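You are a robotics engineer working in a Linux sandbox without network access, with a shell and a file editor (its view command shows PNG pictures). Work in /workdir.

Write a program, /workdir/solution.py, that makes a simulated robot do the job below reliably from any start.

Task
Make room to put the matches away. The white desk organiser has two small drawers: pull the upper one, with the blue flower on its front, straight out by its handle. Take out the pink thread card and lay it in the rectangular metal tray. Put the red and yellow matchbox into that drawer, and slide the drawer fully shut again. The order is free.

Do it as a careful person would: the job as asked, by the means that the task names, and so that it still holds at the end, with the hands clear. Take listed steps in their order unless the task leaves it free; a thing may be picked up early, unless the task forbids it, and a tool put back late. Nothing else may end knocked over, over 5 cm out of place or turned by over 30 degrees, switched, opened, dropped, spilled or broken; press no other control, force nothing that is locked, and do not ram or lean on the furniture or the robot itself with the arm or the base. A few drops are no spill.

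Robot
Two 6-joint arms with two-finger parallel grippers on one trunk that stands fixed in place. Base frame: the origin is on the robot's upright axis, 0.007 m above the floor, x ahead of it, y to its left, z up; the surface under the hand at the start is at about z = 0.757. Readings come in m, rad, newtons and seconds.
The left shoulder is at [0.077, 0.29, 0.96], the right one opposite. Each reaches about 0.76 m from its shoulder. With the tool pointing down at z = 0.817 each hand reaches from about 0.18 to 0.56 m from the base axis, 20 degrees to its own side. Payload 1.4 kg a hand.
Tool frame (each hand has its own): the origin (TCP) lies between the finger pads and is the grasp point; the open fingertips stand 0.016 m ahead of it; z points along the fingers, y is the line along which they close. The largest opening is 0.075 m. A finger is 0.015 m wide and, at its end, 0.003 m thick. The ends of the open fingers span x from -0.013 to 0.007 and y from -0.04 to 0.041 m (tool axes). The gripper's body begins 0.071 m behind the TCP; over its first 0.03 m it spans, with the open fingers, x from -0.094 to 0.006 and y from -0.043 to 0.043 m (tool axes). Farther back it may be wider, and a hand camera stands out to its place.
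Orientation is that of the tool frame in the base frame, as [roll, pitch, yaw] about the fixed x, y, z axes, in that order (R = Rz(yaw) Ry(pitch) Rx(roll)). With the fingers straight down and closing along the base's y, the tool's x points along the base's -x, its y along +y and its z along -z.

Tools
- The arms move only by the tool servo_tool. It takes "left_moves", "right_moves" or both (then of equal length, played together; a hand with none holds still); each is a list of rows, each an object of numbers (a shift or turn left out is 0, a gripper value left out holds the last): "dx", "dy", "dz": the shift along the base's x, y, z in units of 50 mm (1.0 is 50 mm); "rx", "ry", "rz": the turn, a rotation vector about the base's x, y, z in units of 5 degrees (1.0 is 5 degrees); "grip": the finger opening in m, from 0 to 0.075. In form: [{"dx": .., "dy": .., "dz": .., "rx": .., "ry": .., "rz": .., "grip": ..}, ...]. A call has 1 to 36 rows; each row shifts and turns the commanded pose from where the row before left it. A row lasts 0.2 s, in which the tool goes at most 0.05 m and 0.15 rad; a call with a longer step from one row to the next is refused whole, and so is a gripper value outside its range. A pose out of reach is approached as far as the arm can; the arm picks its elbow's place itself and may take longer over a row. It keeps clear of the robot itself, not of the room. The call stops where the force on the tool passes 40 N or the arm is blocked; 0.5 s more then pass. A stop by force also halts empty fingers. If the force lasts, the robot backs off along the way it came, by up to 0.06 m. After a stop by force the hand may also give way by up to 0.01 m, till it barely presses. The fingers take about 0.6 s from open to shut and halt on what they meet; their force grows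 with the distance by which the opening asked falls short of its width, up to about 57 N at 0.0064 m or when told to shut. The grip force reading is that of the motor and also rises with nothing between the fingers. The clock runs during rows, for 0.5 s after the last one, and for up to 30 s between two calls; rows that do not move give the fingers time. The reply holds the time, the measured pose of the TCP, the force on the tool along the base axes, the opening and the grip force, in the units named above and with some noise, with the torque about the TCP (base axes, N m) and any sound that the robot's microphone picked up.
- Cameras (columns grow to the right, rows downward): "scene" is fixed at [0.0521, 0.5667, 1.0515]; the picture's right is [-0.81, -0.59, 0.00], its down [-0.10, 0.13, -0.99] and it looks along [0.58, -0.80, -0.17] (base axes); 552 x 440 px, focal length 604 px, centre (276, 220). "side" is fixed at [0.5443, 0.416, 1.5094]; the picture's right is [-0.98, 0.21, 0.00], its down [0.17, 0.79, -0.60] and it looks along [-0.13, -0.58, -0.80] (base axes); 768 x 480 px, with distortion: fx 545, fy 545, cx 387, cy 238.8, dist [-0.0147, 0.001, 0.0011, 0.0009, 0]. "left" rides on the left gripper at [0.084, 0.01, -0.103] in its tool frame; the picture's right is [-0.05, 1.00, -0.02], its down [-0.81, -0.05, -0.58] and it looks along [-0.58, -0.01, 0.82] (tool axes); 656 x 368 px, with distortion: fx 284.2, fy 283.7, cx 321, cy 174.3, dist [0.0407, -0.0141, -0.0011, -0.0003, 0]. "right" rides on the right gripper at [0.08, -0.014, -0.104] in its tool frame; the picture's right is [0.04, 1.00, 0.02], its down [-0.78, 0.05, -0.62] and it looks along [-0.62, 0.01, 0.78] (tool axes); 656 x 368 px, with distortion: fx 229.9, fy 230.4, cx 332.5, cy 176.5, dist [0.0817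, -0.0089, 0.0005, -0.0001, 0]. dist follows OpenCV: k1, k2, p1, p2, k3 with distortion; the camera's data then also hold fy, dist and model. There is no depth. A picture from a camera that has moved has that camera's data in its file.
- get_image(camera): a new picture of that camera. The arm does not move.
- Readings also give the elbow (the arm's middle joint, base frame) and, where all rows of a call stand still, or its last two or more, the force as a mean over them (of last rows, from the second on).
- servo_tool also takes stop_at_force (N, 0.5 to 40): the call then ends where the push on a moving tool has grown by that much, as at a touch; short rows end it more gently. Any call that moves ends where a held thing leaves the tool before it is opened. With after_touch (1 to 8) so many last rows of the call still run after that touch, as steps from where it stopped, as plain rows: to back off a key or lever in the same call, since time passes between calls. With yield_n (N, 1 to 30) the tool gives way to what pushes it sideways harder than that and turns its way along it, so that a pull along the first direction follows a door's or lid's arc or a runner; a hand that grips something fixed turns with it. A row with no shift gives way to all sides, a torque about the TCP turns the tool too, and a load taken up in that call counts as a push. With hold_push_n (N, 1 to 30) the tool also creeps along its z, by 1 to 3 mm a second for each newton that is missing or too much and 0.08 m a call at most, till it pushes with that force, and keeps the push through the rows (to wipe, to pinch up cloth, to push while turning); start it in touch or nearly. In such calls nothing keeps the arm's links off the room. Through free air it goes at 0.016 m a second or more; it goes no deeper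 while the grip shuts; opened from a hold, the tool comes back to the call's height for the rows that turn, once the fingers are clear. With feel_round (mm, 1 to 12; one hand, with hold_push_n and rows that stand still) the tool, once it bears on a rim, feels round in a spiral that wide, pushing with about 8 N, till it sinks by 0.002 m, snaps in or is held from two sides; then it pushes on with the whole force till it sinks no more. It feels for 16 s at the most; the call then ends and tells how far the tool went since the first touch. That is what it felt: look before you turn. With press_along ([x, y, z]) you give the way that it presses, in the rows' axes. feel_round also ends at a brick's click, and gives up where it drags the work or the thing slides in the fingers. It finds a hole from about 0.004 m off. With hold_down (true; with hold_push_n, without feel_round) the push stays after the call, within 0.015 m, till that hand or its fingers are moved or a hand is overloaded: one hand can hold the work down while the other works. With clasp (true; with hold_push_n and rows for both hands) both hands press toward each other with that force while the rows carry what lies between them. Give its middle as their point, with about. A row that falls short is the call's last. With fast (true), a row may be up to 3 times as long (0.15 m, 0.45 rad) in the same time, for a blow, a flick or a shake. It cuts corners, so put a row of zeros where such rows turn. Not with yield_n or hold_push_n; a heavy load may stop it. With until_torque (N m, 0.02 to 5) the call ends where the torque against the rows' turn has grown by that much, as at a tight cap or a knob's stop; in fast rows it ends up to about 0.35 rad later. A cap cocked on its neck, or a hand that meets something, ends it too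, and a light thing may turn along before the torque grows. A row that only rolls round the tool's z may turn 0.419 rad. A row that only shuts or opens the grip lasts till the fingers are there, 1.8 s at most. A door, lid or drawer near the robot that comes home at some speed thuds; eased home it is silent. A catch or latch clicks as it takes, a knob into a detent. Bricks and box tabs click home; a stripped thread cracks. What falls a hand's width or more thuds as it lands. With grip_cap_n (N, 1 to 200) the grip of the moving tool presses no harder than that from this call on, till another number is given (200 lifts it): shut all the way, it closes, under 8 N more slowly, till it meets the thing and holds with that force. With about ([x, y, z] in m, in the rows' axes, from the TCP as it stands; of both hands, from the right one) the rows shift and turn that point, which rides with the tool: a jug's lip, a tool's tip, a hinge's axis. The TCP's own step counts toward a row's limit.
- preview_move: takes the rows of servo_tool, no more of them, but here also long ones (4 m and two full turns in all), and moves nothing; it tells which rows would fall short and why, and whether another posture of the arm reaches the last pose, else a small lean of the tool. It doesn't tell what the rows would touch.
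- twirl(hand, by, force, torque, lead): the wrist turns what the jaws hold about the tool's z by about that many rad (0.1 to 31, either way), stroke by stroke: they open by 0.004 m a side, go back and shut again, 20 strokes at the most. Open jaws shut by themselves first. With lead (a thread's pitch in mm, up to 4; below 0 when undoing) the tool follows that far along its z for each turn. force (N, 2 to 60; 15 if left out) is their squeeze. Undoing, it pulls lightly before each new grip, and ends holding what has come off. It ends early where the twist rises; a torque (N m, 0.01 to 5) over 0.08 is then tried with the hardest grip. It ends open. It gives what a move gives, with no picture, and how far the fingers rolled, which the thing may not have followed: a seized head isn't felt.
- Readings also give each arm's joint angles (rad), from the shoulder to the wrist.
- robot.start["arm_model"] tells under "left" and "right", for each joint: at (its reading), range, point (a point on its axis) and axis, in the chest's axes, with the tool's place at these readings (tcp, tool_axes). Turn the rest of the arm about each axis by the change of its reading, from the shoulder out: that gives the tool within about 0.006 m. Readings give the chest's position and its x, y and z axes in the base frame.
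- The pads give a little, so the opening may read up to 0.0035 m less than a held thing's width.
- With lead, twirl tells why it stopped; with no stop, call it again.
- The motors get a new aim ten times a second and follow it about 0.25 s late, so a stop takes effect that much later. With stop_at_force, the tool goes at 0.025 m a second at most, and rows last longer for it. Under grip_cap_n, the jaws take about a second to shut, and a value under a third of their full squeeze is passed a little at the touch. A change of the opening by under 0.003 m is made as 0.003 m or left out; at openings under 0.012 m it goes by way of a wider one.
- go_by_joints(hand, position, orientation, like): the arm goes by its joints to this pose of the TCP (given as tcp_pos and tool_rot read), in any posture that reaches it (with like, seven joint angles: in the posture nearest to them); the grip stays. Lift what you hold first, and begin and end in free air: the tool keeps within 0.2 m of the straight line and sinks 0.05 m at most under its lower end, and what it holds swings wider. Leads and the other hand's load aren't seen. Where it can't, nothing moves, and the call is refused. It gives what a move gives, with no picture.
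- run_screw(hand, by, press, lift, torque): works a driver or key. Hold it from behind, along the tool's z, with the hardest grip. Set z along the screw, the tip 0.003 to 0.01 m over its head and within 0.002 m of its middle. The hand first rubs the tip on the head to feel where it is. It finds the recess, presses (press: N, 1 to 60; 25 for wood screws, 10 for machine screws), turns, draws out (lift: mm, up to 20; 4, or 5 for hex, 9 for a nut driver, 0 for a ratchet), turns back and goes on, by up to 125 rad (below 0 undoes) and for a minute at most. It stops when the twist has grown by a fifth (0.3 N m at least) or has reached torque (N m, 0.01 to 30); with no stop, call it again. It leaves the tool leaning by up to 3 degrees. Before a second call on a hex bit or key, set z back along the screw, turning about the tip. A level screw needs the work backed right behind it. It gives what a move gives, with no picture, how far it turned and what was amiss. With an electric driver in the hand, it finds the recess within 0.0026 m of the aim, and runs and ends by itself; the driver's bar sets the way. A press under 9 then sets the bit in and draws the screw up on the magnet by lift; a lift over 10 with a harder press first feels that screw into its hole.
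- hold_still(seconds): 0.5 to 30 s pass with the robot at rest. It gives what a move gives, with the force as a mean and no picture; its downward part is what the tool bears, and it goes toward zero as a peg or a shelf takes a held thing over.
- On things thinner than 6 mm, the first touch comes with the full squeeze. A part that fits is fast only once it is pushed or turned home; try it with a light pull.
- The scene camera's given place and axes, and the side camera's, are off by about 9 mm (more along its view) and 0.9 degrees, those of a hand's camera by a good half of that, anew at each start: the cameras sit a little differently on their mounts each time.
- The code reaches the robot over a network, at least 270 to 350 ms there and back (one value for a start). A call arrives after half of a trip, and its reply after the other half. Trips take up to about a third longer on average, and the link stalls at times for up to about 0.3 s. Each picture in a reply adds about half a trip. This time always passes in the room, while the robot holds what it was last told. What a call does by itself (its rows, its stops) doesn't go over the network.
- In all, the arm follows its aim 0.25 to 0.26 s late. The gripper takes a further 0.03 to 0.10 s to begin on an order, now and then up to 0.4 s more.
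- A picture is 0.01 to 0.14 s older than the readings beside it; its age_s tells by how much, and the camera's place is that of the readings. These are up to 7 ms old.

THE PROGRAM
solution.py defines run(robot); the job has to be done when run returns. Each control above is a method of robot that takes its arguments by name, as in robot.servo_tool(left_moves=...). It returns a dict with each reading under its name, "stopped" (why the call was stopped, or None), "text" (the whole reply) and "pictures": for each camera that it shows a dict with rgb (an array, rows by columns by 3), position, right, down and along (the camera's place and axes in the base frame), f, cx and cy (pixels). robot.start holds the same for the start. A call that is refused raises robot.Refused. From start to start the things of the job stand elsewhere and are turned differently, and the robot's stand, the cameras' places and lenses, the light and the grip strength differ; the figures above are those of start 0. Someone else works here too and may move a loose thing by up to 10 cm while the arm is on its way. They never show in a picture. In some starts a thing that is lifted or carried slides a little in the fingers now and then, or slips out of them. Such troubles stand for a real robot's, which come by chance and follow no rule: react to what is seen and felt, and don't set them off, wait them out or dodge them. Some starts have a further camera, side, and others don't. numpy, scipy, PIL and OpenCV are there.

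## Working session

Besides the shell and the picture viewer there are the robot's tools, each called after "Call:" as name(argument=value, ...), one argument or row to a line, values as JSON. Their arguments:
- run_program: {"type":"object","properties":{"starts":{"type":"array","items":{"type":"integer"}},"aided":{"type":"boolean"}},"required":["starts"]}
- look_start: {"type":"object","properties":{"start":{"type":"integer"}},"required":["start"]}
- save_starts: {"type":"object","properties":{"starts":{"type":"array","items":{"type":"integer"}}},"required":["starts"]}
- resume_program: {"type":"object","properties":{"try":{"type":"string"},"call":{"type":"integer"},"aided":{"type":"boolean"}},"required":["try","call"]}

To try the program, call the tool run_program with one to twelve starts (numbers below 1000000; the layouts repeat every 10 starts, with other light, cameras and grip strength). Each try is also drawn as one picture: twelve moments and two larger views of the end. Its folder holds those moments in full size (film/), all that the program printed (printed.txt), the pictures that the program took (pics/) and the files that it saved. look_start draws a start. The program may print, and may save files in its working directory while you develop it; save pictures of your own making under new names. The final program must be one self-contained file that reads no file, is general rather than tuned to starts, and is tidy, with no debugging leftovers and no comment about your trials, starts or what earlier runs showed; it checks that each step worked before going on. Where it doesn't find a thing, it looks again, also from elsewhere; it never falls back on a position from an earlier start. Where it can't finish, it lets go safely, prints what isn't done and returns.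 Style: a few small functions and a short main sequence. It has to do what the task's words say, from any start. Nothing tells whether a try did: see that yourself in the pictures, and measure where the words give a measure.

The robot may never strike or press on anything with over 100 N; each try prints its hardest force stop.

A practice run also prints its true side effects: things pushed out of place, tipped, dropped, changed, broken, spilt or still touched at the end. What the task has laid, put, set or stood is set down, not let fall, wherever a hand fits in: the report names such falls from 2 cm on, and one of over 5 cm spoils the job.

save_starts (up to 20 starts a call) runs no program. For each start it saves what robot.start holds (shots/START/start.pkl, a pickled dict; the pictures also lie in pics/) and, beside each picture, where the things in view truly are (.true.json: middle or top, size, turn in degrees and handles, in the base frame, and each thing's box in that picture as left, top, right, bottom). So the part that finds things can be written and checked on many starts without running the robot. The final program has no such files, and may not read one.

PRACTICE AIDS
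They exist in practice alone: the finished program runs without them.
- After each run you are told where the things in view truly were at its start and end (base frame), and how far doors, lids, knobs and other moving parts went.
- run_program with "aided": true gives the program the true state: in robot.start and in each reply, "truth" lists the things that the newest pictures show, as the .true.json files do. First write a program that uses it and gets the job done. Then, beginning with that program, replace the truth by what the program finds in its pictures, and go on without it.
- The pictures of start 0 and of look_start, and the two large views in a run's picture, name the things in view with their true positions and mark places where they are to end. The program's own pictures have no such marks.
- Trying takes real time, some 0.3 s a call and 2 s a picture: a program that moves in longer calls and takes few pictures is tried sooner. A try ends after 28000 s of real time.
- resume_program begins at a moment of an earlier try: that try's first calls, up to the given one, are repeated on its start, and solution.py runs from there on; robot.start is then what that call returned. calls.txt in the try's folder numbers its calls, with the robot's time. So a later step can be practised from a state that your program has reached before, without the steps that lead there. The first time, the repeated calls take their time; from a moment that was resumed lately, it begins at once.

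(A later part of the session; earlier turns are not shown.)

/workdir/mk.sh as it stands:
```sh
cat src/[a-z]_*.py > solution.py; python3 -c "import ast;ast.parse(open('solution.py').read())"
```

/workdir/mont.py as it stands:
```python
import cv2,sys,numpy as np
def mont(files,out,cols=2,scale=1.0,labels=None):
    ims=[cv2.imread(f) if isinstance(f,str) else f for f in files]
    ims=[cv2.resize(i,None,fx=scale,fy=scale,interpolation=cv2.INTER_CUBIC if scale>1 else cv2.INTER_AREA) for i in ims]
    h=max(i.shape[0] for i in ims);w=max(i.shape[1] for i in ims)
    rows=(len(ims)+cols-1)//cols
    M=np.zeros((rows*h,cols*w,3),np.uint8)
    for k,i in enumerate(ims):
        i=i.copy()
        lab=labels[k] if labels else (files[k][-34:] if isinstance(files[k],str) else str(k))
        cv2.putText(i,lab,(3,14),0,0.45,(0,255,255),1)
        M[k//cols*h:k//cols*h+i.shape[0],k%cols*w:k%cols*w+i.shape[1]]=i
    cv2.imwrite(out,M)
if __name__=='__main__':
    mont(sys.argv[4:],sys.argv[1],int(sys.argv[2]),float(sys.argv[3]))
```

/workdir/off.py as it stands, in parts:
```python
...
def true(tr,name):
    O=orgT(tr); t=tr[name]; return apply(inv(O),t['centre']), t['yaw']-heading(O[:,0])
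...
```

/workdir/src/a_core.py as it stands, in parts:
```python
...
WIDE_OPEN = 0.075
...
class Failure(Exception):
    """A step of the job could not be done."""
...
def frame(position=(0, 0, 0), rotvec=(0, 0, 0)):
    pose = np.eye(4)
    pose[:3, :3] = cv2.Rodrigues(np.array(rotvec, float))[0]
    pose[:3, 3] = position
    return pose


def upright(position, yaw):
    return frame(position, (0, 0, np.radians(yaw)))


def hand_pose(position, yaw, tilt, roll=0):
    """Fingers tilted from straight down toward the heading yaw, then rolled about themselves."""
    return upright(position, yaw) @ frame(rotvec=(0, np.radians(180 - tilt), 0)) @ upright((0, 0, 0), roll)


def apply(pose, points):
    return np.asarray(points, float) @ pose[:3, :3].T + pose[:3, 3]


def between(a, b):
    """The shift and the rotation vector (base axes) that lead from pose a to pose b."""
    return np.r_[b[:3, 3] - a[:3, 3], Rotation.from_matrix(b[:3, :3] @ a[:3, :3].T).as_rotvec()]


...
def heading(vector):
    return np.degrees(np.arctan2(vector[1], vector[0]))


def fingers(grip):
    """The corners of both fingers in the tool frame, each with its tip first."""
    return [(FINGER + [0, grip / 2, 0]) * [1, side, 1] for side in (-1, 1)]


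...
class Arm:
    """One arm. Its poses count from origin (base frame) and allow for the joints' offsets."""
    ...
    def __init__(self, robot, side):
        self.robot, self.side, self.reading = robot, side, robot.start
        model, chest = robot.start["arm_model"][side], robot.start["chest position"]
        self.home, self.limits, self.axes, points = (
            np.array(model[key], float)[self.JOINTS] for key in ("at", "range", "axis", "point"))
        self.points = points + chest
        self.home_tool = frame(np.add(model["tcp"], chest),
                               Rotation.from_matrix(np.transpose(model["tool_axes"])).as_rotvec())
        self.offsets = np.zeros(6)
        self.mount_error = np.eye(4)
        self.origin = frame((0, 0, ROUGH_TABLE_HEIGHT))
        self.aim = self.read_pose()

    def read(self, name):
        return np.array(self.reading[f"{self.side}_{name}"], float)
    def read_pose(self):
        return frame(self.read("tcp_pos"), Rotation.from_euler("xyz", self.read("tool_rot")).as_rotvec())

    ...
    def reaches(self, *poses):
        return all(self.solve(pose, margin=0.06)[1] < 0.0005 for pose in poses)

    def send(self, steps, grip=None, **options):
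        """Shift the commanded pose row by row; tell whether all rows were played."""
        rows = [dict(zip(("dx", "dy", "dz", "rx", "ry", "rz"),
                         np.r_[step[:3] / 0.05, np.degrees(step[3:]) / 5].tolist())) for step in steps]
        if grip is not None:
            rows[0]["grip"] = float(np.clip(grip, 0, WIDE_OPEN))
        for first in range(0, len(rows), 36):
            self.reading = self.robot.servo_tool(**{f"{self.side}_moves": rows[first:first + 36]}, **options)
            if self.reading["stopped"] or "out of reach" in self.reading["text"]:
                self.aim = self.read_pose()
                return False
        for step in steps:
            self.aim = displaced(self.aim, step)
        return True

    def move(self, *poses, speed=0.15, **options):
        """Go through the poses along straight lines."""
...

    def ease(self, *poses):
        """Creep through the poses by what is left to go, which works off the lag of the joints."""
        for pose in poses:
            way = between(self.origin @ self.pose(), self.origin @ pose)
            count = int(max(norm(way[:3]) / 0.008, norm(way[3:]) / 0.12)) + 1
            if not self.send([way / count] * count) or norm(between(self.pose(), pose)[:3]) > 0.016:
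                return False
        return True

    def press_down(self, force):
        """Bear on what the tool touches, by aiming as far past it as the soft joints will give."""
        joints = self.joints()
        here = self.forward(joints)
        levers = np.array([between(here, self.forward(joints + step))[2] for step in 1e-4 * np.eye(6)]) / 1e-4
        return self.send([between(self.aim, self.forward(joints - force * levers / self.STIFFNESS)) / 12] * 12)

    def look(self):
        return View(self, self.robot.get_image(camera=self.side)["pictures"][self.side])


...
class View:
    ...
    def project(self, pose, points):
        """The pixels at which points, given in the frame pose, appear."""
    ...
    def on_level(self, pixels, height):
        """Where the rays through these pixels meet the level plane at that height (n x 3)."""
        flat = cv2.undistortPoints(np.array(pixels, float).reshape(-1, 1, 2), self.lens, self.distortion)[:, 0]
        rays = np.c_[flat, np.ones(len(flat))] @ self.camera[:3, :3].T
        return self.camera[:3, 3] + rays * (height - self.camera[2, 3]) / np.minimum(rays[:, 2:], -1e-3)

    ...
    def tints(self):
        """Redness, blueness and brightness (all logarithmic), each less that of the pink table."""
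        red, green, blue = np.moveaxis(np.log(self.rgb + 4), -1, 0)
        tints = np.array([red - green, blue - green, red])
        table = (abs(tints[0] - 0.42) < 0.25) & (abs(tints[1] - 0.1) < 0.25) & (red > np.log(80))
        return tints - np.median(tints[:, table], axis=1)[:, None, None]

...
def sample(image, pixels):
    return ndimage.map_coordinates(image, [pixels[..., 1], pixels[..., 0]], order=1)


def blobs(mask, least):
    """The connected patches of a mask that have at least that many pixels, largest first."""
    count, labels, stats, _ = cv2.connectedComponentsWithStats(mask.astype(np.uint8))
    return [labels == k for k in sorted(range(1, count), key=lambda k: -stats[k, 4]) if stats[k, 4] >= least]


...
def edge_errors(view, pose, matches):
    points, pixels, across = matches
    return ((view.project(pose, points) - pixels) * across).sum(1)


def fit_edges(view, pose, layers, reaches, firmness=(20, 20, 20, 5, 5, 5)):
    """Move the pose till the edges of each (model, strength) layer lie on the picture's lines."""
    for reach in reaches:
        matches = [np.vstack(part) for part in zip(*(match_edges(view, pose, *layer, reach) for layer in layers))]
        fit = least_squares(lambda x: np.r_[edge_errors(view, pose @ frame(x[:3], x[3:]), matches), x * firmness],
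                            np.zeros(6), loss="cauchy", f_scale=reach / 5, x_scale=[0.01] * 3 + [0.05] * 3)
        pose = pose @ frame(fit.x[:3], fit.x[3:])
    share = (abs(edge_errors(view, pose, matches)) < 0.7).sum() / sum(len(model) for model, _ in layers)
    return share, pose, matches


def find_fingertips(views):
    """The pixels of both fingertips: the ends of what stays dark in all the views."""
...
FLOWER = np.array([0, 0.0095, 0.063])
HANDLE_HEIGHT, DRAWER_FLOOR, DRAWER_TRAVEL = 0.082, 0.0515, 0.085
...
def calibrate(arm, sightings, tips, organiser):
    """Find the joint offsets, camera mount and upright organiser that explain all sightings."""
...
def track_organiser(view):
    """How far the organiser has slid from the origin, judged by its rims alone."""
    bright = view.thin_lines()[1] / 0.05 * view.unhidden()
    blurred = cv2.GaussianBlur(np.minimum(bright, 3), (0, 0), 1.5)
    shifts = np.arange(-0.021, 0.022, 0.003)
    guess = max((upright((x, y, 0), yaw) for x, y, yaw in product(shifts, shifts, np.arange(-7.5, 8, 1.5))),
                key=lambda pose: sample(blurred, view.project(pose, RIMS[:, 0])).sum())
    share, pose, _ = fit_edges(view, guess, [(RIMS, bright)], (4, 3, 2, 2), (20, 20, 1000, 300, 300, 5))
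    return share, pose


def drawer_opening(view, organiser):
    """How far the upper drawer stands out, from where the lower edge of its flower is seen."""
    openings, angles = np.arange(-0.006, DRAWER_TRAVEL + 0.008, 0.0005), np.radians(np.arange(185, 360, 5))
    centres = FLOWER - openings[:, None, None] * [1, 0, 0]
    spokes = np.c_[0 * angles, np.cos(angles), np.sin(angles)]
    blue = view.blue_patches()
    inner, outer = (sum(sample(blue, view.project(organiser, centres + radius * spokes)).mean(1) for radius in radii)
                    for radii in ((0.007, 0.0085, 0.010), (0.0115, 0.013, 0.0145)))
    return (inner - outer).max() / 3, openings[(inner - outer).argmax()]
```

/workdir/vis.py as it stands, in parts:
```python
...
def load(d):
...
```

```bash
cd /workdir && python3 - <<'E'
s=open('src/a_core.py').read()
def rep(a,b):
    global s
    assert s.count(a)==1,(a,s.count(a)); s=s.replace(a,b)
rep('''    """How far the organiser has slid from the origin, judged by its rims alone."""''','''    """Where the organiser stands if it has slid a little, judged by its rims alone; or None."""''')
rep("    return share, pose\n","    return pose if share > 0.5 else None\n")
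rep("from where the lower edge of its flower is seen.","by the lower edge of its flower; or None.")
rep("    return (inner - outer).max() / 3, openings[(inner - outer).argmax()]","    return openings[(inner - outer).argmax()] if (inner - outer).max() > 0.45 else None")
rep('''        self.aim = self.read_pose()

    def read(''','''        self.aim, self.grip = self.read_pose(), WIDE_OPEN

    def read(''')
rep('''rows[0]["grip"] = float(''','''self.grip = rows[0]["grip"] = float(''')
rep("def ease(self, *poses):","def ease(self, *poses, most_lag=0.016):")
rep("[:3]) > 0.016:","[:3]) > most_lag:")
rep('''    def look(self):''','''    def set_grip(self, grip, **options):
        self.send([np.zeros(6)] * 2, grip, **options)

    def holding(self):
        return self.grip == 0 and self.read("grip_width") > 0.008

    def bearing(self, point):
        return heading(point - apply(inv(self.origin), self.points[0]))

    def look(self):''')
rep('''def apply(pose, points):''','''def raised(pose, height):
    return frame((0, 0, height)) @ pose


def apply(pose, points):''')
open('src/a_core.py','w').write(s)
E
cat > src/b_things.py <<'E'


# ---------------------------------------------------------------- the loose things

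Thing = namedtuple("Thing", "name size masks")
Box = namedtuple("Box", "foot yaw size")


def card_masks(red, blue, light):
    return [(red > 0.2) & (red < 1) & (blue > -0.08) & (blue < 0.15 + 0.7 * red)]


def matchbox_masks(red, blue, light):
    """Its yellow label alone, and the whole box with its dark brown sides."""
    return [blue < -0.85, (blue < -0.45) | ((blue < -0.17) & (light < -0.8) & (red > -0.3))]


CARD = Thing("thread card", (0.030, 0.045, 0.012), card_masks)
MATCHBOX = Thing("matchbox", (0.050, 0.035, 0.020), matchbox_masks)
TRAY = Thing("tray", (0.190, 0.130, 0.016), None)
TRAY_FLOOR = 0.004


def fit_box(view, outline, size, floor, shown):
    """Stand a box on that level so that its upper share `shown` fills the outline; give misfit and box."""
    angles, rounding = np.radians(np.arange(0, 180, 2)), 0.006
    ways = np.c_[np.cos(angles), np.sin(angles)]
    eye, middle = view.camera[:3, 3], floor + size[2] * (1 - shown / 2)
    spans = view.on_level(outline, middle)[:, :2] @ ways.T
    centre = (spans.max(0) + spans.min(0)) @ ways / len(ways)
    slant = (centre - eye[:2]) * size[2] * shown / max(eye[2] - middle, 1e-3)
    turns = angles[:, None] - angles
    widths = (size[0] - rounding) * abs(np.cos(turns)) + (size[1] - rounding) * abs(np.sin(turns)) + rounding
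    errors = np.ptp(spans, axis=0) - abs(ways @ slant) - widths
    misfits = errors.std(1) + 0.4 * abs(errors.mean(1))
    return misfits.min(), Box(np.r_[centre, floor], np.degrees(angles[misfits.argmin()]), size)


def outlines(view, thing):
    """The hulls of the wholly visible patches that have the thing's colours."""
    unhidden = view.unhidden()
    for mask in thing.masks(*view.tints()):
        mask = cv2.morphologyEx(cv2.medianBlur(np.uint8(mask & unhidden), 3), cv2.MORPH_CLOSE, np.ones((5, 5)))
        for blob in blobs(mask, 100)[:15]:
            if unhidden[ndimage.binary_dilation(blob)].all():
                yield cv2.convexHull(cv2.findNonZero(np.uint8(blob)))


def spot_small_thing(view, thing):
    """The patch that best has the thing's shape, on the table or in the open drawer; or None."""
    least, best = 0.005, None
    for outline, floor in product(outlines(view, thing), (0, DRAWER_FLOOR)):
        for side, shown in ((0, 1), (0, 0.5), (0, 0), (1, 1), (2, 1)):
            misfit, box = fit_box(view, outline, np.roll(thing.size, side), floor, shown)
            misfit += 0.0015 * bool(side)
            x, y = box.foot[:2]
            if misfit < least and (-0.08 < x < 0.02 and abs(y) < 0.05 if floor else -0.45 < x < 0):
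                least, best = misfit, box
    return best


def spot_tray(view):
    """Match a grey rectangle in a pink surround against the table as seen from above; or None."""
    redness, unhidden, cell = view.tints()[0], view.unhidden(), 0.004
    x, y = np.mgrid[-0.5:0.03:cell, -0.65:0.15:cell]
    pixels = view.project(np.eye(4), np.stack([x, y, np.full_like(x, TRAY.size[2])], -1))
    grey, pink = (sample(np.float32(unhidden & (abs(redness - tint) < 0.17)), pixels) for tint in (-0.4, 0))
    most, best = 0.52, None
    for yaw in range(0, 180, 4):
        offsets = np.moveaxis(np.mgrid[-34:35, -34:35], 0, -1) * cell @ upright((0, 0, 0), yaw)[:2, :2]
        outside = (abs(offsets) - np.divide(TRAY.size[:2], 2)).max(-1)
        inner, ring = (cv2.filter2D(image, -1, part / part.sum(), borderType=cv2.BORDER_CONSTANT) for image, part in
                       ((grey - 2 * pink, outside < 0), (pink - grey, abs(outside - 0.014) < 0.008)))
        score = np.minimum(inner, ring + 0.2)
        peak = np.unravel_index(score.argmax(), score.shape)
        if score[peak] > most:
            most, best = score[peak], Box(np.array([x[peak], y[peak], TRAY_FLOOR]), yaw, TRAY.size)
    return best


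def spot(view, thing):
    return spot_tray(view) if thing is TRAY else spot_small_thing(view, thing)


def lies_in(box, place):
    """Whether the box lies flat on the floor of that place, within its rim."""
    corners = apply(inv(upright(place.foot, place.yaw)) @ upright(box.foot, box.yaw),
                    np.array(list(product((-0.5, 0.5), (-0.5, 0.5), (0,)))) * box.size)
    return box.size[2] == min(box.size) and np.all(abs(corners) < np.divide(place.size, 2) + 0.003)
E
cat > src/c_job.py <<'E'


# ---------------------------------------------------------------- getting about

TIP = frame((-0.0055, 0, -0.015))  # the tool's origin as seen from between the fingertips
BODY = np.array(list(product((-0.094, -0.06), (-0.043, -0.02, 0, 0.02, 0.043), (-0.071, -0.101))))  # tool frame
LANE = -0.17  # up to this x a hand passes the open drawer at any height
SEARCH_PLACES = [(-0.2, -0.06, 0), (-0.18, -0.25, 0), (-0.1, -0.12, 0), (-0.28, 0.02, 0), (-0.28, -0.16, 0),
                 (-0.14, 0.04, 0), (-0.04, 0, DRAWER_FLOOR), (-0.2, -0.38, 0)]
FREE_PLACE = Box(np.array([-0.21, 0, 0]), 0, (0.12, 0.12, 0.02))


def is_clear(pose, grip, opening):
    """Whether the hand at this pose keeps off the organiser, its drawer and what stands round it."""
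    front = -1000 * opening
    obstacles = np.array([((0, -65, 0), (120, 65, 118)), ((0, -330, 0), (120, -65, 60)),  # organiser
                          ((-6, -50, 118), (120, 42, 220)), ((-15, 68, 0), (200, 400, 330)),  # snow globe, rack
                          ((front - 12, -60, 46), (front + 2, 60, 85)), ((front, -60, 44), (0, 60, 47)),  # drawer
                          ((front, -60, 46), (0, -58, 85)), ((front, 58, 46), (0, 60, 85))])
    wedges = [np.linspace(finger[0], finger[1:], 24).reshape(-1, 3) for finger in fingers(grip)]
    points = 1000 * apply(pose, np.vstack([BODY, *wedges]))[:, None]
    return not np.all((points > obstacles[:, 0] - 2) & (points < obstacles[:, 1] + 2), axis=2).any()


def travel(arm, pose, **options):
    """Go to the pose by way of the free lane in front of the organiser."""
    return arm.move(*(frame((min(0, LANE - end[0, 3]), 0, 0)) @ end for end in (arm.pose(), pose)), pose, **options)


def park(right):
    right.move(inv(right.origin) @ hand_pose((0.22, -0.45, 1.0), 0, 0))


def look_at(arm, place):
    """A picture of the place from as steeply above as the arm reaches."""
    for tilt in (5, 10, 15, 20, 25, 30, 35, 45):
        pose = hand_pose(place, arm.bearing(place), tilt) @ frame((0.015, 0, -0.15))
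        if is_clear(pose, WIDE_OPEN, DRAWER_TRAVEL) and arm.reaches(pose):
            break
    travel(arm, pose)
    return arm.look()


def find(arm, thing, *likely_places):
    """Look round for the thing, and measure it in a picture aimed at it."""
    for place in (*likely_places, *SEARCH_PLACES):
        for _ in range(3):
            box = spot(look_at(arm, place), thing)
            if box is None:
                break
            if norm(box.foot - place) < 0.04:
                return box
            place = box.foot
    raise Failure(f"the {thing.name} is not to be seen")


# ---------------------------------------------------------------- finding the organiser

def survey(arm):
    """Look for the organiser from afar and put the arm's origin roughly there."""
    for position, yaw in (((0.40, 0.17, 0.18), 0), ((0.40, 0.05, 0.18), -15), ((0.40, 0.30, 0.18), 5),
                          ((0.44, 0.12, 0.16), 0), ((0.33, 0.20, 0.18), 0)):
        arm.move(hand_pose(position, yaw, 35), grip=WIDE_OPEN)
        fit = spot_organiser(arm.look())
        if fit:
            arm.origin = arm.origin @ upright(fit[1][:3, 3], heading(fit[1][:, 0]))
            return
    raise Failure("the organiser is not to be seen")


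def study(arm, needed, viewpoints):
    """Calibrate the arm on so many good pictures of the organiser, and put its origin there."""
    views, sightings = [arm.look()], []
    for viewpoint in viewpoints:
        arm.move(hand_pose(*viewpoint), grip=WIDE_OPEN)
        views.append(arm.look())
        fit = spot_organiser(views[-1], expected=np.eye(4))
        if fit:
            good = abs(edge_errors(views[-1], fit[1], fit[2])) < 1
            sightings.append((views[-1], [part[good] for part in fit[2]]))
        if len(sightings) == needed:
            arm.origin = arm.origin @ calibrate(arm, sightings, find_fingertips(views), fit[1])
            return
    raise Failure(f"the {arm.side} camera does not show the organiser clearly")


def get_bearings(left, right):
    park(right)
    survey(left)
    study(left, 4, [((-0.11, 0, 0.16), 0, 35), ((-0.11, 0.01, 0.115), -5, 38), ((-0.11, 0, 0.14), 0, 55, 45),
                    ((-0.10, -0.01, 0.115), 5, 70, 90), ((-0.11, -0.03, 0.14), 8, 65, 70),
                    ((-0.10, -0.02, 0.15), 0, 45, 25), ((-0.12, -0.02, 0.14), 0, 38)])
    left.move(hand_pose((-0.12, 0.12, 0.16), 10, 55, 45))
    right.origin = left.origin
    study(right, 3, [((-0.13, -0.20, 0.18), 35, 35), ((-0.08, -0.16, 0.16), 30, 42),
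                     ((-0.09, -0.15, 0.17), 20, 42, -30), ((-0.11, -0.16, 0.15), 28, 42, -15),
                     ((-0.11, -0.18, 0.15), 35, 40), ((-0.12, -0.15, 0.17), 25, 38)])
    right.move(STANDBY)


# ---------------------------------------------------------------- the drawer

HOLD = hand_pose((0.068, -0.212, 0.057), 35, 62, -90) @ TIP  # fingers across a partition of the low half
STANDBY = frame((-0.16, -0.08, 0.11)) @ HOLD
HALF_TURNED = hand_pose((-0.14, 0, 0.16), 10, 55, 45)


def inspect_drawer(left, right):
    """How far the drawer stands out. Both origins follow the organiser if it has slid."""
    for position in ((-0.11, 0, 0.16), (-0.13, -0.04, 0.17), (-0.13, 0.02, 0.14)):
        travel(left, hand_pose(position, 0, 35), grip=WIDE_OPEN)
        view = left.look()
        organiser = track_organiser(view)
        opening = None if organiser is None else drawer_opening(view, organiser)
        if opening is not None:
            for arm in (left, right):
                arm.origin = arm.origin @ upright((*organiser[:2, 3], 0), heading(organiser[:, 0]))
            return np.clip(opening, 0, DRAWER_TRAVEL)
    raise Failure("the drawer is not to be seen")


def front_pose(arm):
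    """The fingertips level at the foot of the drawers' front, one above the other."""
    for yaw, tilt in ((20, 80), (28, 80), (28, 74), (28, 68)):
        pose = hand_pose((0, -0.015, 0), yaw, tilt, 90) @ TIP
        if arm.reaches(*(frame((x, 0, HANDLE_HEIGHT)) @ pose for x in (0, -DRAWER_TRAVEL - 0.03))):
            return pose
    raise Failure("the drawer is out of reach")


def pull(arm, front, opening):
    """Pinch the handle and draw the drawer out to its stop."""
    def at(x):
        return frame((x, 0, HANDLE_HEIGHT)) @ front

    away = at(-DRAWER_TRAVEL - 0.03)
    arm.move(HALF_TURNED, raised(away, 0.02), at(-opening - 0.03), grip=0.024)
    if arm.ease(at(-opening - 0.018), at(-opening - 0.004)):
        arm.set_grip(0, grip_cap_n=35)
        pinched, way = arm.pose(), opening - DRAWER_TRAVEL - 0.001
        if 0.0015 < arm.read("grip_width") < 0.008:
            arm.ease(*(frame((share * way, 0, 0)) @ pinched for share in (0.3, 0.8, 1)), most_lag=0.04)
        arm.set_grip(0.03)
    arm.move(away, raised(away, 0.02), HALF_TURNED, speed=0.1)


def push(arm, front, opening):
    """Ease the drawer home with the shut fingers on its front, under the handle."""
    def at(x):
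        return frame((x, 0, FLOWER[2])) @ front

    away = at(-DRAWER_TRAVEL - 0.03)
    arm.move(HALF_TURNED, raised(away, 0.02), at(-opening - 0.03), grip=0)
    arm.ease(at(-opening - 0.016), at(-0.7 * opening), at(-0.1 * opening), at(0.005), most_lag=0.04)
    arm.move(away, raised(away, 0.02), HALF_TURNED, speed=0.1)


def slide_drawer(left, right, slide, is_there):
    """Pull or push the drawer, with the organiser held down, till it is seen to be there."""
    opening = inspect_drawer(left, right)
    for force in (13, 18, 24, 28):
        if is_there(opening):
            break
        front = front_pose(left)
        right.move(STANDBY, frame((-0.06, -0.04, 0.06)) @ HOLD, raised(HOLD, 0.025), grip=0)
        if right.ease(raised(HOLD, 0.012), HOLD) and right.press_down(force):
            slide(left, front, opening)
        right.move(HOLD, raised(HOLD, 0.03), speed=0.07)
        right.move(frame((-0.06, -0.04, 0.06)) @ HOLD, STANDBY)
        opening = inspect_drawer(left, right)
    park(right)
    if not is_there(opening):
        raise Failure(f"the drawer stays {opening:.3f} m open")
    return opening


def open_drawer(left, right):
    return slide_drawer(left, right, pull, lambda opening: opening > DRAWER_TRAVEL - 0.006)


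def shut_drawer(left, right):
    return slide_drawer(left, right, push, lambda opening: opening < 0.0012)


# ---------------------------------------------------------------- picking and placing

def hover(pose):
    """Above the pose, high enough for a held thing to pass over the rim round it."""
    return raised(pose, 0.052 if pose[2, 3] > DRAWER_FLOOR else 0.04)


def grasp_pose(arm, foot, yaw, grip, opening):
    """A clear pose within reach that has the fingertips just above that foot point; or None."""
    for tilt in (36, 40, 44, 30, 22):
        pose = upright(foot, yaw) @ hand_pose((0.002, 0, 0.002), 0, tilt) @ TIP
        if is_clear(pose, grip, opening) and is_clear(hover(pose), grip, opening) and arm.reaches(pose, hover(pose)):
            return pose
    return None


def plan_grasp(arm, box, opening):
    """The pose and finger opening with which to take the box, as square and straight-armed as can be."""
    bearing = arm.bearing(box.foot)
    sides = sorted((((box.yaw + 90 * k - bearing + 90) % 180 - 90, box.size[1 - k]) for k in (0, 1)),
                   key=lambda side: abs(side[0]) + 1000 * side[1])
    for skew, (turn, width), spare in product((0, -8, 8, -16, 16, -25, 25), sides, (0.04, 0.02, 0.014)):
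        grip = min(width + spare, WIDE_OPEN)
        pose = grasp_pose(arm, box.foot, bearing + turn + skew, grip, opening) if abs(turn + skew) < 65 else None
        if pose is not None:
            return pose, grip
    raise Failure("there is no room for the fingers")


def lower(arm, pose):
    return arm.ease(raised(pose, 0.028), raised(pose, 0.012), pose)


def pick(arm, thing, box, opening):
    """Take the thing, unless a last look shows that it has been moved."""
    pose, grip = plan_grasp(arm, box, opening)
    if not travel(arm, hover(pose), grip=grip):
        return
    if box.foot[2] < DRAWER_FLOOR:
        pass
    if lower(arm, pose):
        arm.set_grip(0, grip_cap_n=10)
    arm.move(hover(pose), speed=0.06)


def lay(arm, place, opening):
    """Set the held thing down as near the middle of the place as the arm reaches; tell if it was."""
    grip = arm.read("grip_width") + 0.014
    room = np.maximum(np.divide(place.size[:2], 2) - 0.042, 0)
    offsets = sorted(product(np.linspace(-room[0], room[0], 7), np.linspace(-room[1], room[1], 3), (0,)), key=norm)
    for foot in apply(upright(place.foot, place.yaw), offsets):
        pose = grasp_pose(arm, foot, 0 if foot[2] > TRAY.size[2] else arm.bearing(foot), grip, opening)
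        if pose is not None:
            break
    else:
        raise Failure("its place is out of reach")
    if not (arm.holding() and travel(arm, hover(pose))):
        return False
    down = lower(arm, pose) and arm.holding()
    if down:
        arm.set_grip(grip)
    arm.move(hover(pose), speed=0.06)
    return down


def bring(arm, thing, likely_place, locate_place, opening):
    """Carry the thing over, again if it is missed or slips, till it is seen to lie in its place."""
    laid = False
    for _ in range(8):
        if not arm.holding():
            arm.set_grip(WIDE_OPEN)
            box = find(arm, thing, likely_place)
            if laid and lies_in(box, locate_place(box.foot)):
                return
            laid, likely_place = False, box.foot
            pick(arm, thing, box, opening)
        if arm.holding():
            place = locate_place()
            laid = lay(arm, place, opening)
            likely_place = place.foot if laid else arm.pose()[:3, 3] * [1, 1, 0]
    raise Failure(f"the {thing.name} keeps slipping away")


# ---------------------------------------------------------------- the job

def drawer_inside(opening):
    return Box(np.array([-opening / 2 - 0.002, 0, DRAWER_FLOOR]), 0, (opening, 0.116, 0.033))


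def run(robot):
    left, right = Arm(robot, "left"), Arm(robot, "right")
    try:
        get_bearings(left, right)
        opening = open_drawer(left, right)
        drawer = drawer_inside(opening)
        bring(left, CARD, drawer.foot, lambda *near: find(left, TRAY, *near), opening)
        bring(left, MATCHBOX, SEARCH_PLACES[0], lambda *near: drawer, opening)
        shut_drawer(left, right)
        print("done")
    except Failure as trouble:
        print("Not done:", trouble)
E
cat > src/z_dev.py <<'E'


# ================= dev harness
import pickle, traceback, sys as _sys
np.set_printoptions(precision=4,suppress=True,linewidth=200)
LOG=[]; TR={}; STATE={}
def say(*a):
    with open('say.txt','a') as f: print(*a,file=f)
def _mm(a,b):
    e=between(a,b); return np.r_[e[:3]*1000,np.degrees(e[3:])].round(1)
def _v(a,k=1000): return '('+' '.join('%.0f'%(x*k) for x in a)+')'
def _where():
    f=_sys._getframe(2); names=[]
    while f and f.f_code.co_name!='run':
        if not f.f_code.co_name.startswith(('_','<')) and f.f_code.co_name not in ('send','look','move'): names.append(f.f_code.co_name)
        f=f.f_back
    return '/'.join(names[::-1][-2:])
class _Rec:
    def __init__(s,robot):
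        s.robot=robot; s.start=robot.start; s.Refused=robot.Refused; s.note('start',robot.start)
    def note(s,tag,r):
        r=dict(r); LOG.append((tag,r))
        for side in ('left','right'):
            a=STATE.get(side)
            if a is not None: r['calib'+side]=(a.offsets.copy(),a.mount_error.copy()); r['origin'+side]=a.origin.copy()
        for t in r.get('truth',[]):
            if 'centre' in t: TR[t['name']]=t
    def __getattr__(s,name):
        def _call(**kw):
            r=getattr(s.robot,name)(**kw); s.note(_where(),r)
            return r
        return _call
_init,_send,_cal,_run,_spot,_so,_to,_do=Arm.__init__,Arm.send,calibrate,run,spot,spot_organiser,track_organiser,drawer_opening
def _i(s,robot,side): _init(s,robot,side); STATE[side]=s
def _s(s,steps,*a,**kw):
    ok=_send(s,steps,*a,**kw); p=s.pose(); r=s.reading
    extra=[l for l in r['text'].split('\n') if any(w in l.lower() for w in ('sound','heard','reach','left the','slid'))]
    say(len(LOG)-1,s.side[0].upper(),LOG[-1][0],'t%.0f'%r['clock'],'tip',_v(apply(p,(.0055,0,.015))),'lag',_v(_mm(s.read_pose(),s.aim)[:3],1),'F',_v(s.read('wrist_force'),1),'g%.1f'%(1000*s.read('grip_width')),s.read('grip_force'),'' if ok else '!!',r['stopped'] or '',*extra)
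    return ok
def _c(arm,S,*a):
    O=_cal(arm,S,*a); B=arm.origin@O
    say('CAL O',B[:3,3],round(heading(B[:,0]),1),'dq',np.degrees(arm.offsets).round(1),'mount',_mm(np.eye(4),arm.mount_error),[round(float(edge_errors(v,O,m).std()),2) for v,m in S])
    return O
def _true(name):
    name={'tray':'cooling tray','thread card':'pink thread card'}.get(name,name)
    if name not in TR or 'upper organiser drawer' not in TR: return ''
    d=TR['upper organiser drawer']; a=np.array(d['axis']); yaw=np.degrees(np.arcsin(-a[1]))
    O=upright(np.array(d['handles'][0])-a*(0.006+d['now'])-[0,0,0.082],yaw); t=TR[name]
    return 'true %s %.0f tilt %s'%(_v(apply(inv(O),t['centre'])),(t['yaw']-yaw+(90 if name[0]!='c' else 0))%180,t['tilt'])
def spot(view,thing):
    b=_spot(view,thing); say(len(LOG)-1,'SPOT',thing.name,b and '%s %.0f h%.0f'%(_v(b.foot),b.yaw,b.size[2]*1000),_true(thing.name)); return b
def spot_organiser(*a,**k):
    f=_so(*a,**k); say(len(LOG)-1,'ORG',f and round(f[0],2)); return f
def track_organiser(v):
    p=_to(v); say(len(LOG)-1,'TRACK',None if p is None else _mm(np.eye(4),p)); return p
def drawer_opening(*a):
    o=_do(*a); say(len(LOG)-1,'OPENING',o and round(o*1000,1),TR.get('upper organiser drawer',{}).get('now','')); return o
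Arm.__init__,Arm.send,calibrate=_i,_s,_c
def run(robot):
    try: _run(_Rec(robot))
    except Exception: say(traceback.format_exc()); print(traceback.format_exc()[-300:])
    finally: pickle.dump(LOG,open('log.pkl','wb'))
E
sh mk.sh
cat > t12.py <<'E'
from off import *
lay_=pickle.load(open('lay.pkl','rb'))
tl=lambda p: None if p is None else round(np.degrees(np.arccos(-p[2,2])))
for k in range(10):
    O,tr=lay_[k]; rb=types.SimpleNamespace(start=pickle.load(open(f'shots/{k}/start.pkl','rb')))
    L,R=Arm(rb,'left'),Arm(rb,'right'); L.origin=R.origin=O
    def la(place):
        for tilt in (5, 10, 15, 20, 25, 30, 35, 45):
            pose = hand_pose(place, L.bearing(place), tilt) @ frame((0.015, 0, -0.15))
            if is_clear(pose, WIDE_OPEN, DRAWER_TRAVEL) and L.reaches(pose): return tilt
    f=front_pose(L)
    m,my=true(tr,'matchbox'); t,ty=true(tr,'cooling tray'); m[2]=0; t[2]=.004
    pc,gc=plan_grasp(L,Box(np.array([-.040,-.007,DRAWER_FLOOR]),10,CARD.size),.084)
    pm,gm=plan_grasp(L,Box(m,my+90,MATCHBOX.size),.084)
    print(k,'views',[la(np.array(p)) for p in SEARCH_PLACES],la(t),'front',tl(f),round(heading(f[:,2])),L.reaches(frame((-.115,0,.063))@f,frame((-.115,0,.102))@f,HALF_TURNED),R.reaches(STANDBY,HOLD),'card',tl(pc),round(heading(pc[:,2])),gc,'m',tl(pm),round(heading(pm[:,2])),gm,'tray',tl(grasp_pose(L,t,L.bearing(t),.06,.084)),'dr',tl(grasp_pose(L,drawer_inside(.084).foot,0,.064,.084)))
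E
python3 t12.py
```

```text
0 views [5, 15, 10, 5, 5, 5, 15, 25] 25 front 80 20 True True card 40 2 0.059 m 36 34 0.075 tray 36 dr 36
1 views [5, 10, 5, 5, 5, 5, 10, 20] 15 front 80 20 True True card 40 2 0.059 m 36 -41 0.05500000000000001 tray 36 dr 36
2 views [5, 5, 5, 5, 5, 5, 10, 15] 5 front 80 20 True True card 40 2 0.059 m 36 -25 0.075 tray 36 dr 36
3 views [5, 15, 10, 5, 5, 5, 15, 30] 30 front 80 20 True True card 40 2 0.059 m 36 -33 0.075 tray 40 dr 36
4 views [5, 10, 5, 5, 5, 5, 10, 20] 10 front 80 20 True True card 40 2 0.059 m 36 10 0.075 tray 36 dr 36
5 views [5, 5, 5, 5, 5, 5, 15, 15] 5 front 80 20 True True card 40 2 0.059 m 36 7 0.075 tray 36 dr 36
6 views [5, 10, 5, 5, 5, 5, 10, 20] 10 front 80 20 True True card 40 2 0.059 m 36 -17 0.075 tray 36 dr 36
7 views [5, 15, 10, 5, 5, 5, 15, 25] 5 front 80 20 True True card 40 2 0.059 m 36 -20 0.075 tray 36 dr 36
8 views [5, 5, 5, 5, 5, 5, 10, 15] 5 front 80 20 True True card 40 2 0.059 m 36 21 0.075 tray 36 dr 36
9 views [5, 10, 10, 5, 5, 5, 15, 20] 5 front 80 20 True True card 40 2 0.059 m 36 15 0.075 tray 36 dr 36
```

Call:
run_program(
  starts=[11,12,13],
  aided=true,
)

```text
start 11: the program ran to its end; ended at 87 s after 44 calls; force stops 0; side effects: none; picture: runs/009_start11/film.png
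truly, at the start (base frame, m): upper organiser drawer middle [0.626, 0.163, 0.819], slid to 0.0 (shut 0.0, open 0.085); pink thread card middle [0.619, 0.156, 0.818], turned -78.0 degrees; candle tray top [0.463, -0.059, 0.764], turned 1.0 degrees; matchbox middle [0.453, 0.159, 0.77], turned -131.0 degrees; foil mould middle [0.387, 0.298, 0.763], turned -64.0 degrees; foil mould middle [0.269, 0.313, 0.763], turned 95.0 degrees; foil mould middle [0.362, 0.359, 0.763], turned -124.0 degrees; foil mould middle [0.438, 0.337, 0.763], turned 137.0 degrees; cooling tray middle [0.463, -0.059, 0.768], turned 1.0 degrees; tabbed wick middle [0.51, 0.302, 0.762], turned 153.0 degrees; foil mould middle [0.459, 0.374, 0.763], turned 18.0 degrees; tabbed wick middle [0.524, 0.3, 0.763], turned -9.0 degrees; foil mould middle [0.384, 0.43, 0.763], turned -70.0 degrees; tabbed wick middle [0.518, 0.311, 0.762], turned 40.0 degrees; foil mould middle [0.428, 0.415, 0.763], turned 54.0 degrees; tabbed wick middle [0.512, 0.341, 0.77], turned -5.0 degrees
truly, at the end (base frame, m): upper organiser drawer middle [0.542, 0.163, 0.819], slid to 0.0836 (shut 0.0, open 0.085); pink thread card middle [0.565, 0.185, 0.818], turned -77.0 degrees; candle tray top [0.463, -0.059, 0.764], turned 1.0 degrees; matchbox middle [0.453, 0.159, 0.77], turned -131.0 degrees; upper organiser drawer top [0.548, 0.163, 0.81], turned -91.0 degrees; flower snow globe middle [0.616, 0.158, 0.91], turned -91.0 degrees; putty tube middle [0.646, 0.265, 0.916], turned -1.0 degrees; epoxy sachet middle [0.633, 0.287, 0.91], turned -2.0 degrees; super glue tube middle [0.62, 0.308, 0.914], turned -3.0 degrees; lower organiser drawer middle [0.625, 0.162, 0.776], slid to 0.0 (shut 0.0, open 0.085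); tabbed wick middle [0.51, 0.302, 0.762], turned 153.0 degrees; tabbed wick middle [0.524, 0.3, 0.763], turned -9.0 degrees; desk organiser middle [0.635, 0.079, 0.819], turned -91.0 degrees; white spray bottle middle [0.671, 0.319, 0.959], turned -110.0 degrees; glass scent bottle middle [0.622, 0.365, 0.942], turned -85.0 degrees; sponge middle [0.296, -0.403, 0.777]
truly, parts that move: upper organiser drawer slides from 0 (shut) to 85 (open) mm: 0 at the start, 0 to 83.6 on the way, 83.6 at the end; lower organiser drawer slides from 0 (shut) to 85 (open) mm: 0 at the start, 0 to 0 on the way, 0 at the end
Not done: there is no room for the fingers

start 12: the program ran to its end; ended at 203 s after 102 calls; force stops 0; side effects: none; picture: runs/009_start12/film.png
truly, at the start (base frame, m): upper organiser drawer middle [0.626, 0.283, 0.83], slid to 0.0 (shut 0.0, open 0.085); pink thread card middle [0.62, 0.275, 0.829], turned -72.0 degrees; candle tray top [0.342, -0.023, 0.776], turned 135.0 degrees; matchbox middle [0.424, 0.167, 0.782], turned 161.0 degrees; cooling tray middle [0.342, -0.023, 0.78], turned 135.0 degrees; foil mould middle [0.276, 0.354, 0.775], turned 52.0 degrees; foil mould middle [0.378, 0.366, 0.775], turned -70.0 degrees; foil mould middle [0.327, 0.443, 0.775], turned -162.0 degrees; foil mould middle [0.422, 0.431, 0.775], turned 146.0 degrees; tabbed wick middle [0.485, 0.417, 0.773], turned 160.0 degrees; foil mould middle [0.426, 0.482, 0.775], turned 25.0 degrees; tabbed wick middle [0.499, 0.417, 0.775], turned -3.0 degrees; foil mould middle [0.345, 0.529, 0.775], turned -63.0 degrees; tabbed wick middle [0.491, 0.426, 0.773], turned 47.0 degrees; foil mould middle [0.39, 0.519, 0.775], turned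 61.0 degrees; tabbed wick middle [0.482, 0.455, 0.782], turned 2.0 degrees
truly, at the end (base frame, m): upper organiser drawer middle [0.633, 0.284, 0.83], slid to 0.0 (shut 0.0, open 0.085); pink thread card middle [0.343, -0.026, 0.782], turned -134.0 degrees; candle tray top [0.341, -0.024, 0.776], turned 135.0 degrees; matchbox middle [0.628, 0.283, 0.833], turned -176.0 degrees; flower snow globe middle [0.625, 0.279, 0.922], turned -86.0 degrees; putty tube middle [0.624, 0.397, 0.927], turned 6.0 degrees; foil mould middle [0.378, 0.366, 0.775], turned -70.0 degrees; epoxy sachet middle [0.608, 0.417, 0.922], turned 5.0 degrees; super glue tube middle [0.593, 0.436, 0.926], turned 4.0 degrees; tabbed wick middle [0.485, 0.417, 0.773], turned 160.0 degrees; tabbed wick middle [0.499, 0.417, 0.775], turned -3.0 degrees; eraser middle [0.625, 0.296, 0.786], turned -94.0 degrees; lower organiser drawer middle [0.633, 0.284, 0.787], slid to 0.0 (shut 0.0, open 0.085); desk organiser middle [0.65, 0.201, 0.831], turned -86.0 degrees; tabbed wick middle [0.491, 0.426, 0.773], turned 47.0 degrees; foil mould middle [0.422, 0.431, 0.775], turned 146.0 degrees
truly, parts that move: upper organiser drawer slides from 0 (shut) to 85 (open) mm: 0 at the start, 0 to 85 on the way, 0 at the end; lower organiser drawer slides from 0 (shut) to 85 (open) mm: 0 at the start, 0 to 0 on the way, 0 at the end
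done

start 13: the program ran to its end; ended at 90 s after 44 calls; force stops 0; side effects: none; picture: runs/009_start13/film.png
truly, at the start (base frame, m): upper organiser drawer middle [0.65, 0.144, 0.819], slid to 0.0 (shut 0.0, open 0.085); pink thread card middle [0.643, 0.136, 0.818], turned -74.0 degrees; candle tray top [0.486, -0.186, 0.765], turned 168.0 degrees; matchbox middle [0.295, -0.037, 0.771], turned -29.0 degrees; foil mould middle [0.358, 0.276, 0.764], turned 45.0 degrees; foil mould middle [0.461, 0.247, 0.764], turned -106.0 degrees; foil mould middle [0.425, 0.325, 0.764], turned -94.0 degrees; foil mould middle [0.477, 0.313, 0.764], turned 113.0 degrees; foil mould middle [0.481, 0.361, 0.764], turned 20.0 degrees; foil mould middle [0.404, 0.414, 0.764], turned -68.0 degrees; tabbed wick middle [0.534, 0.291, 0.762], turned 155.0 degrees; foil mould middle [0.449, 0.401, 0.764], turned 56.0 degrees; wax-filled foil mould middle [0.344, 0.441, 0.764], turned 94.0 degrees; tabbed wick middle [0.548, 0.289, 0.763], turned -7.0 degrees; tabbed wick middle [0.541, 0.3, 0.762], turned 42.0 degrees; tabbed wick middle [0.534, 0.329, 0.77], turned -3.0 degrees
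truly, at the end (base frame, m): upper organiser drawer middle [0.567, 0.138, 0.819], slid to 0.0831 (shut 0.0, open 0.085); pink thread card middle [0.56, 0.131, 0.818], turned -74.0 degrees; candle tray top [0.486, -0.186, 0.765], turned 168.0 degrees; matchbox middle [0.295, -0.037, 0.771], turned -29.0 degrees; upper organiser drawer top [0.572, 0.139, 0.81], turned -86.0 degrees; flower snow globe middle [0.641, 0.139, 0.91], turned -86.0 degrees; putty tube middle [0.672, 0.259, 0.916], turned 1.0 degrees; epoxy sachet middle [0.657, 0.28, 0.911], turned 0.0 degrees; super glue tube middle [0.644, 0.3, 0.915], turned -1.0 degrees; foil mould middle [0.461, 0.247, 0.764], turned -106.0 degrees; lower organiser drawer middle [0.65, 0.144, 0.776], slid to 0.0 (shut 0.0, open 0.085); tabbed wick middle [0.534, 0.291, 0.762], turned 155.0 degrees; tabbed wick middle [0.548, 0.289, 0.763], turned -7.0 degrees; desk organiser middle [0.666, 0.061, 0.82], turned -86.0 degrees; white spray bottle middle [0.694, 0.313, 0.96], turned -108.0 degrees; glass scent bottle middle [0.644, 0.357, 0.942], turned -83.0 degrees
truly, parts that move: upper organiser drawer slides from 0 (shut) to 85 (open) mm: 0 at the start, 0 to 83.1 on the way, 83.1 at the end; lower organiser drawer slides from 0 (shut) to 85 (open) mm: 0 at the start, 0 to 0 on the way, 0 at the end
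Not done: there is no room for the fingers
```

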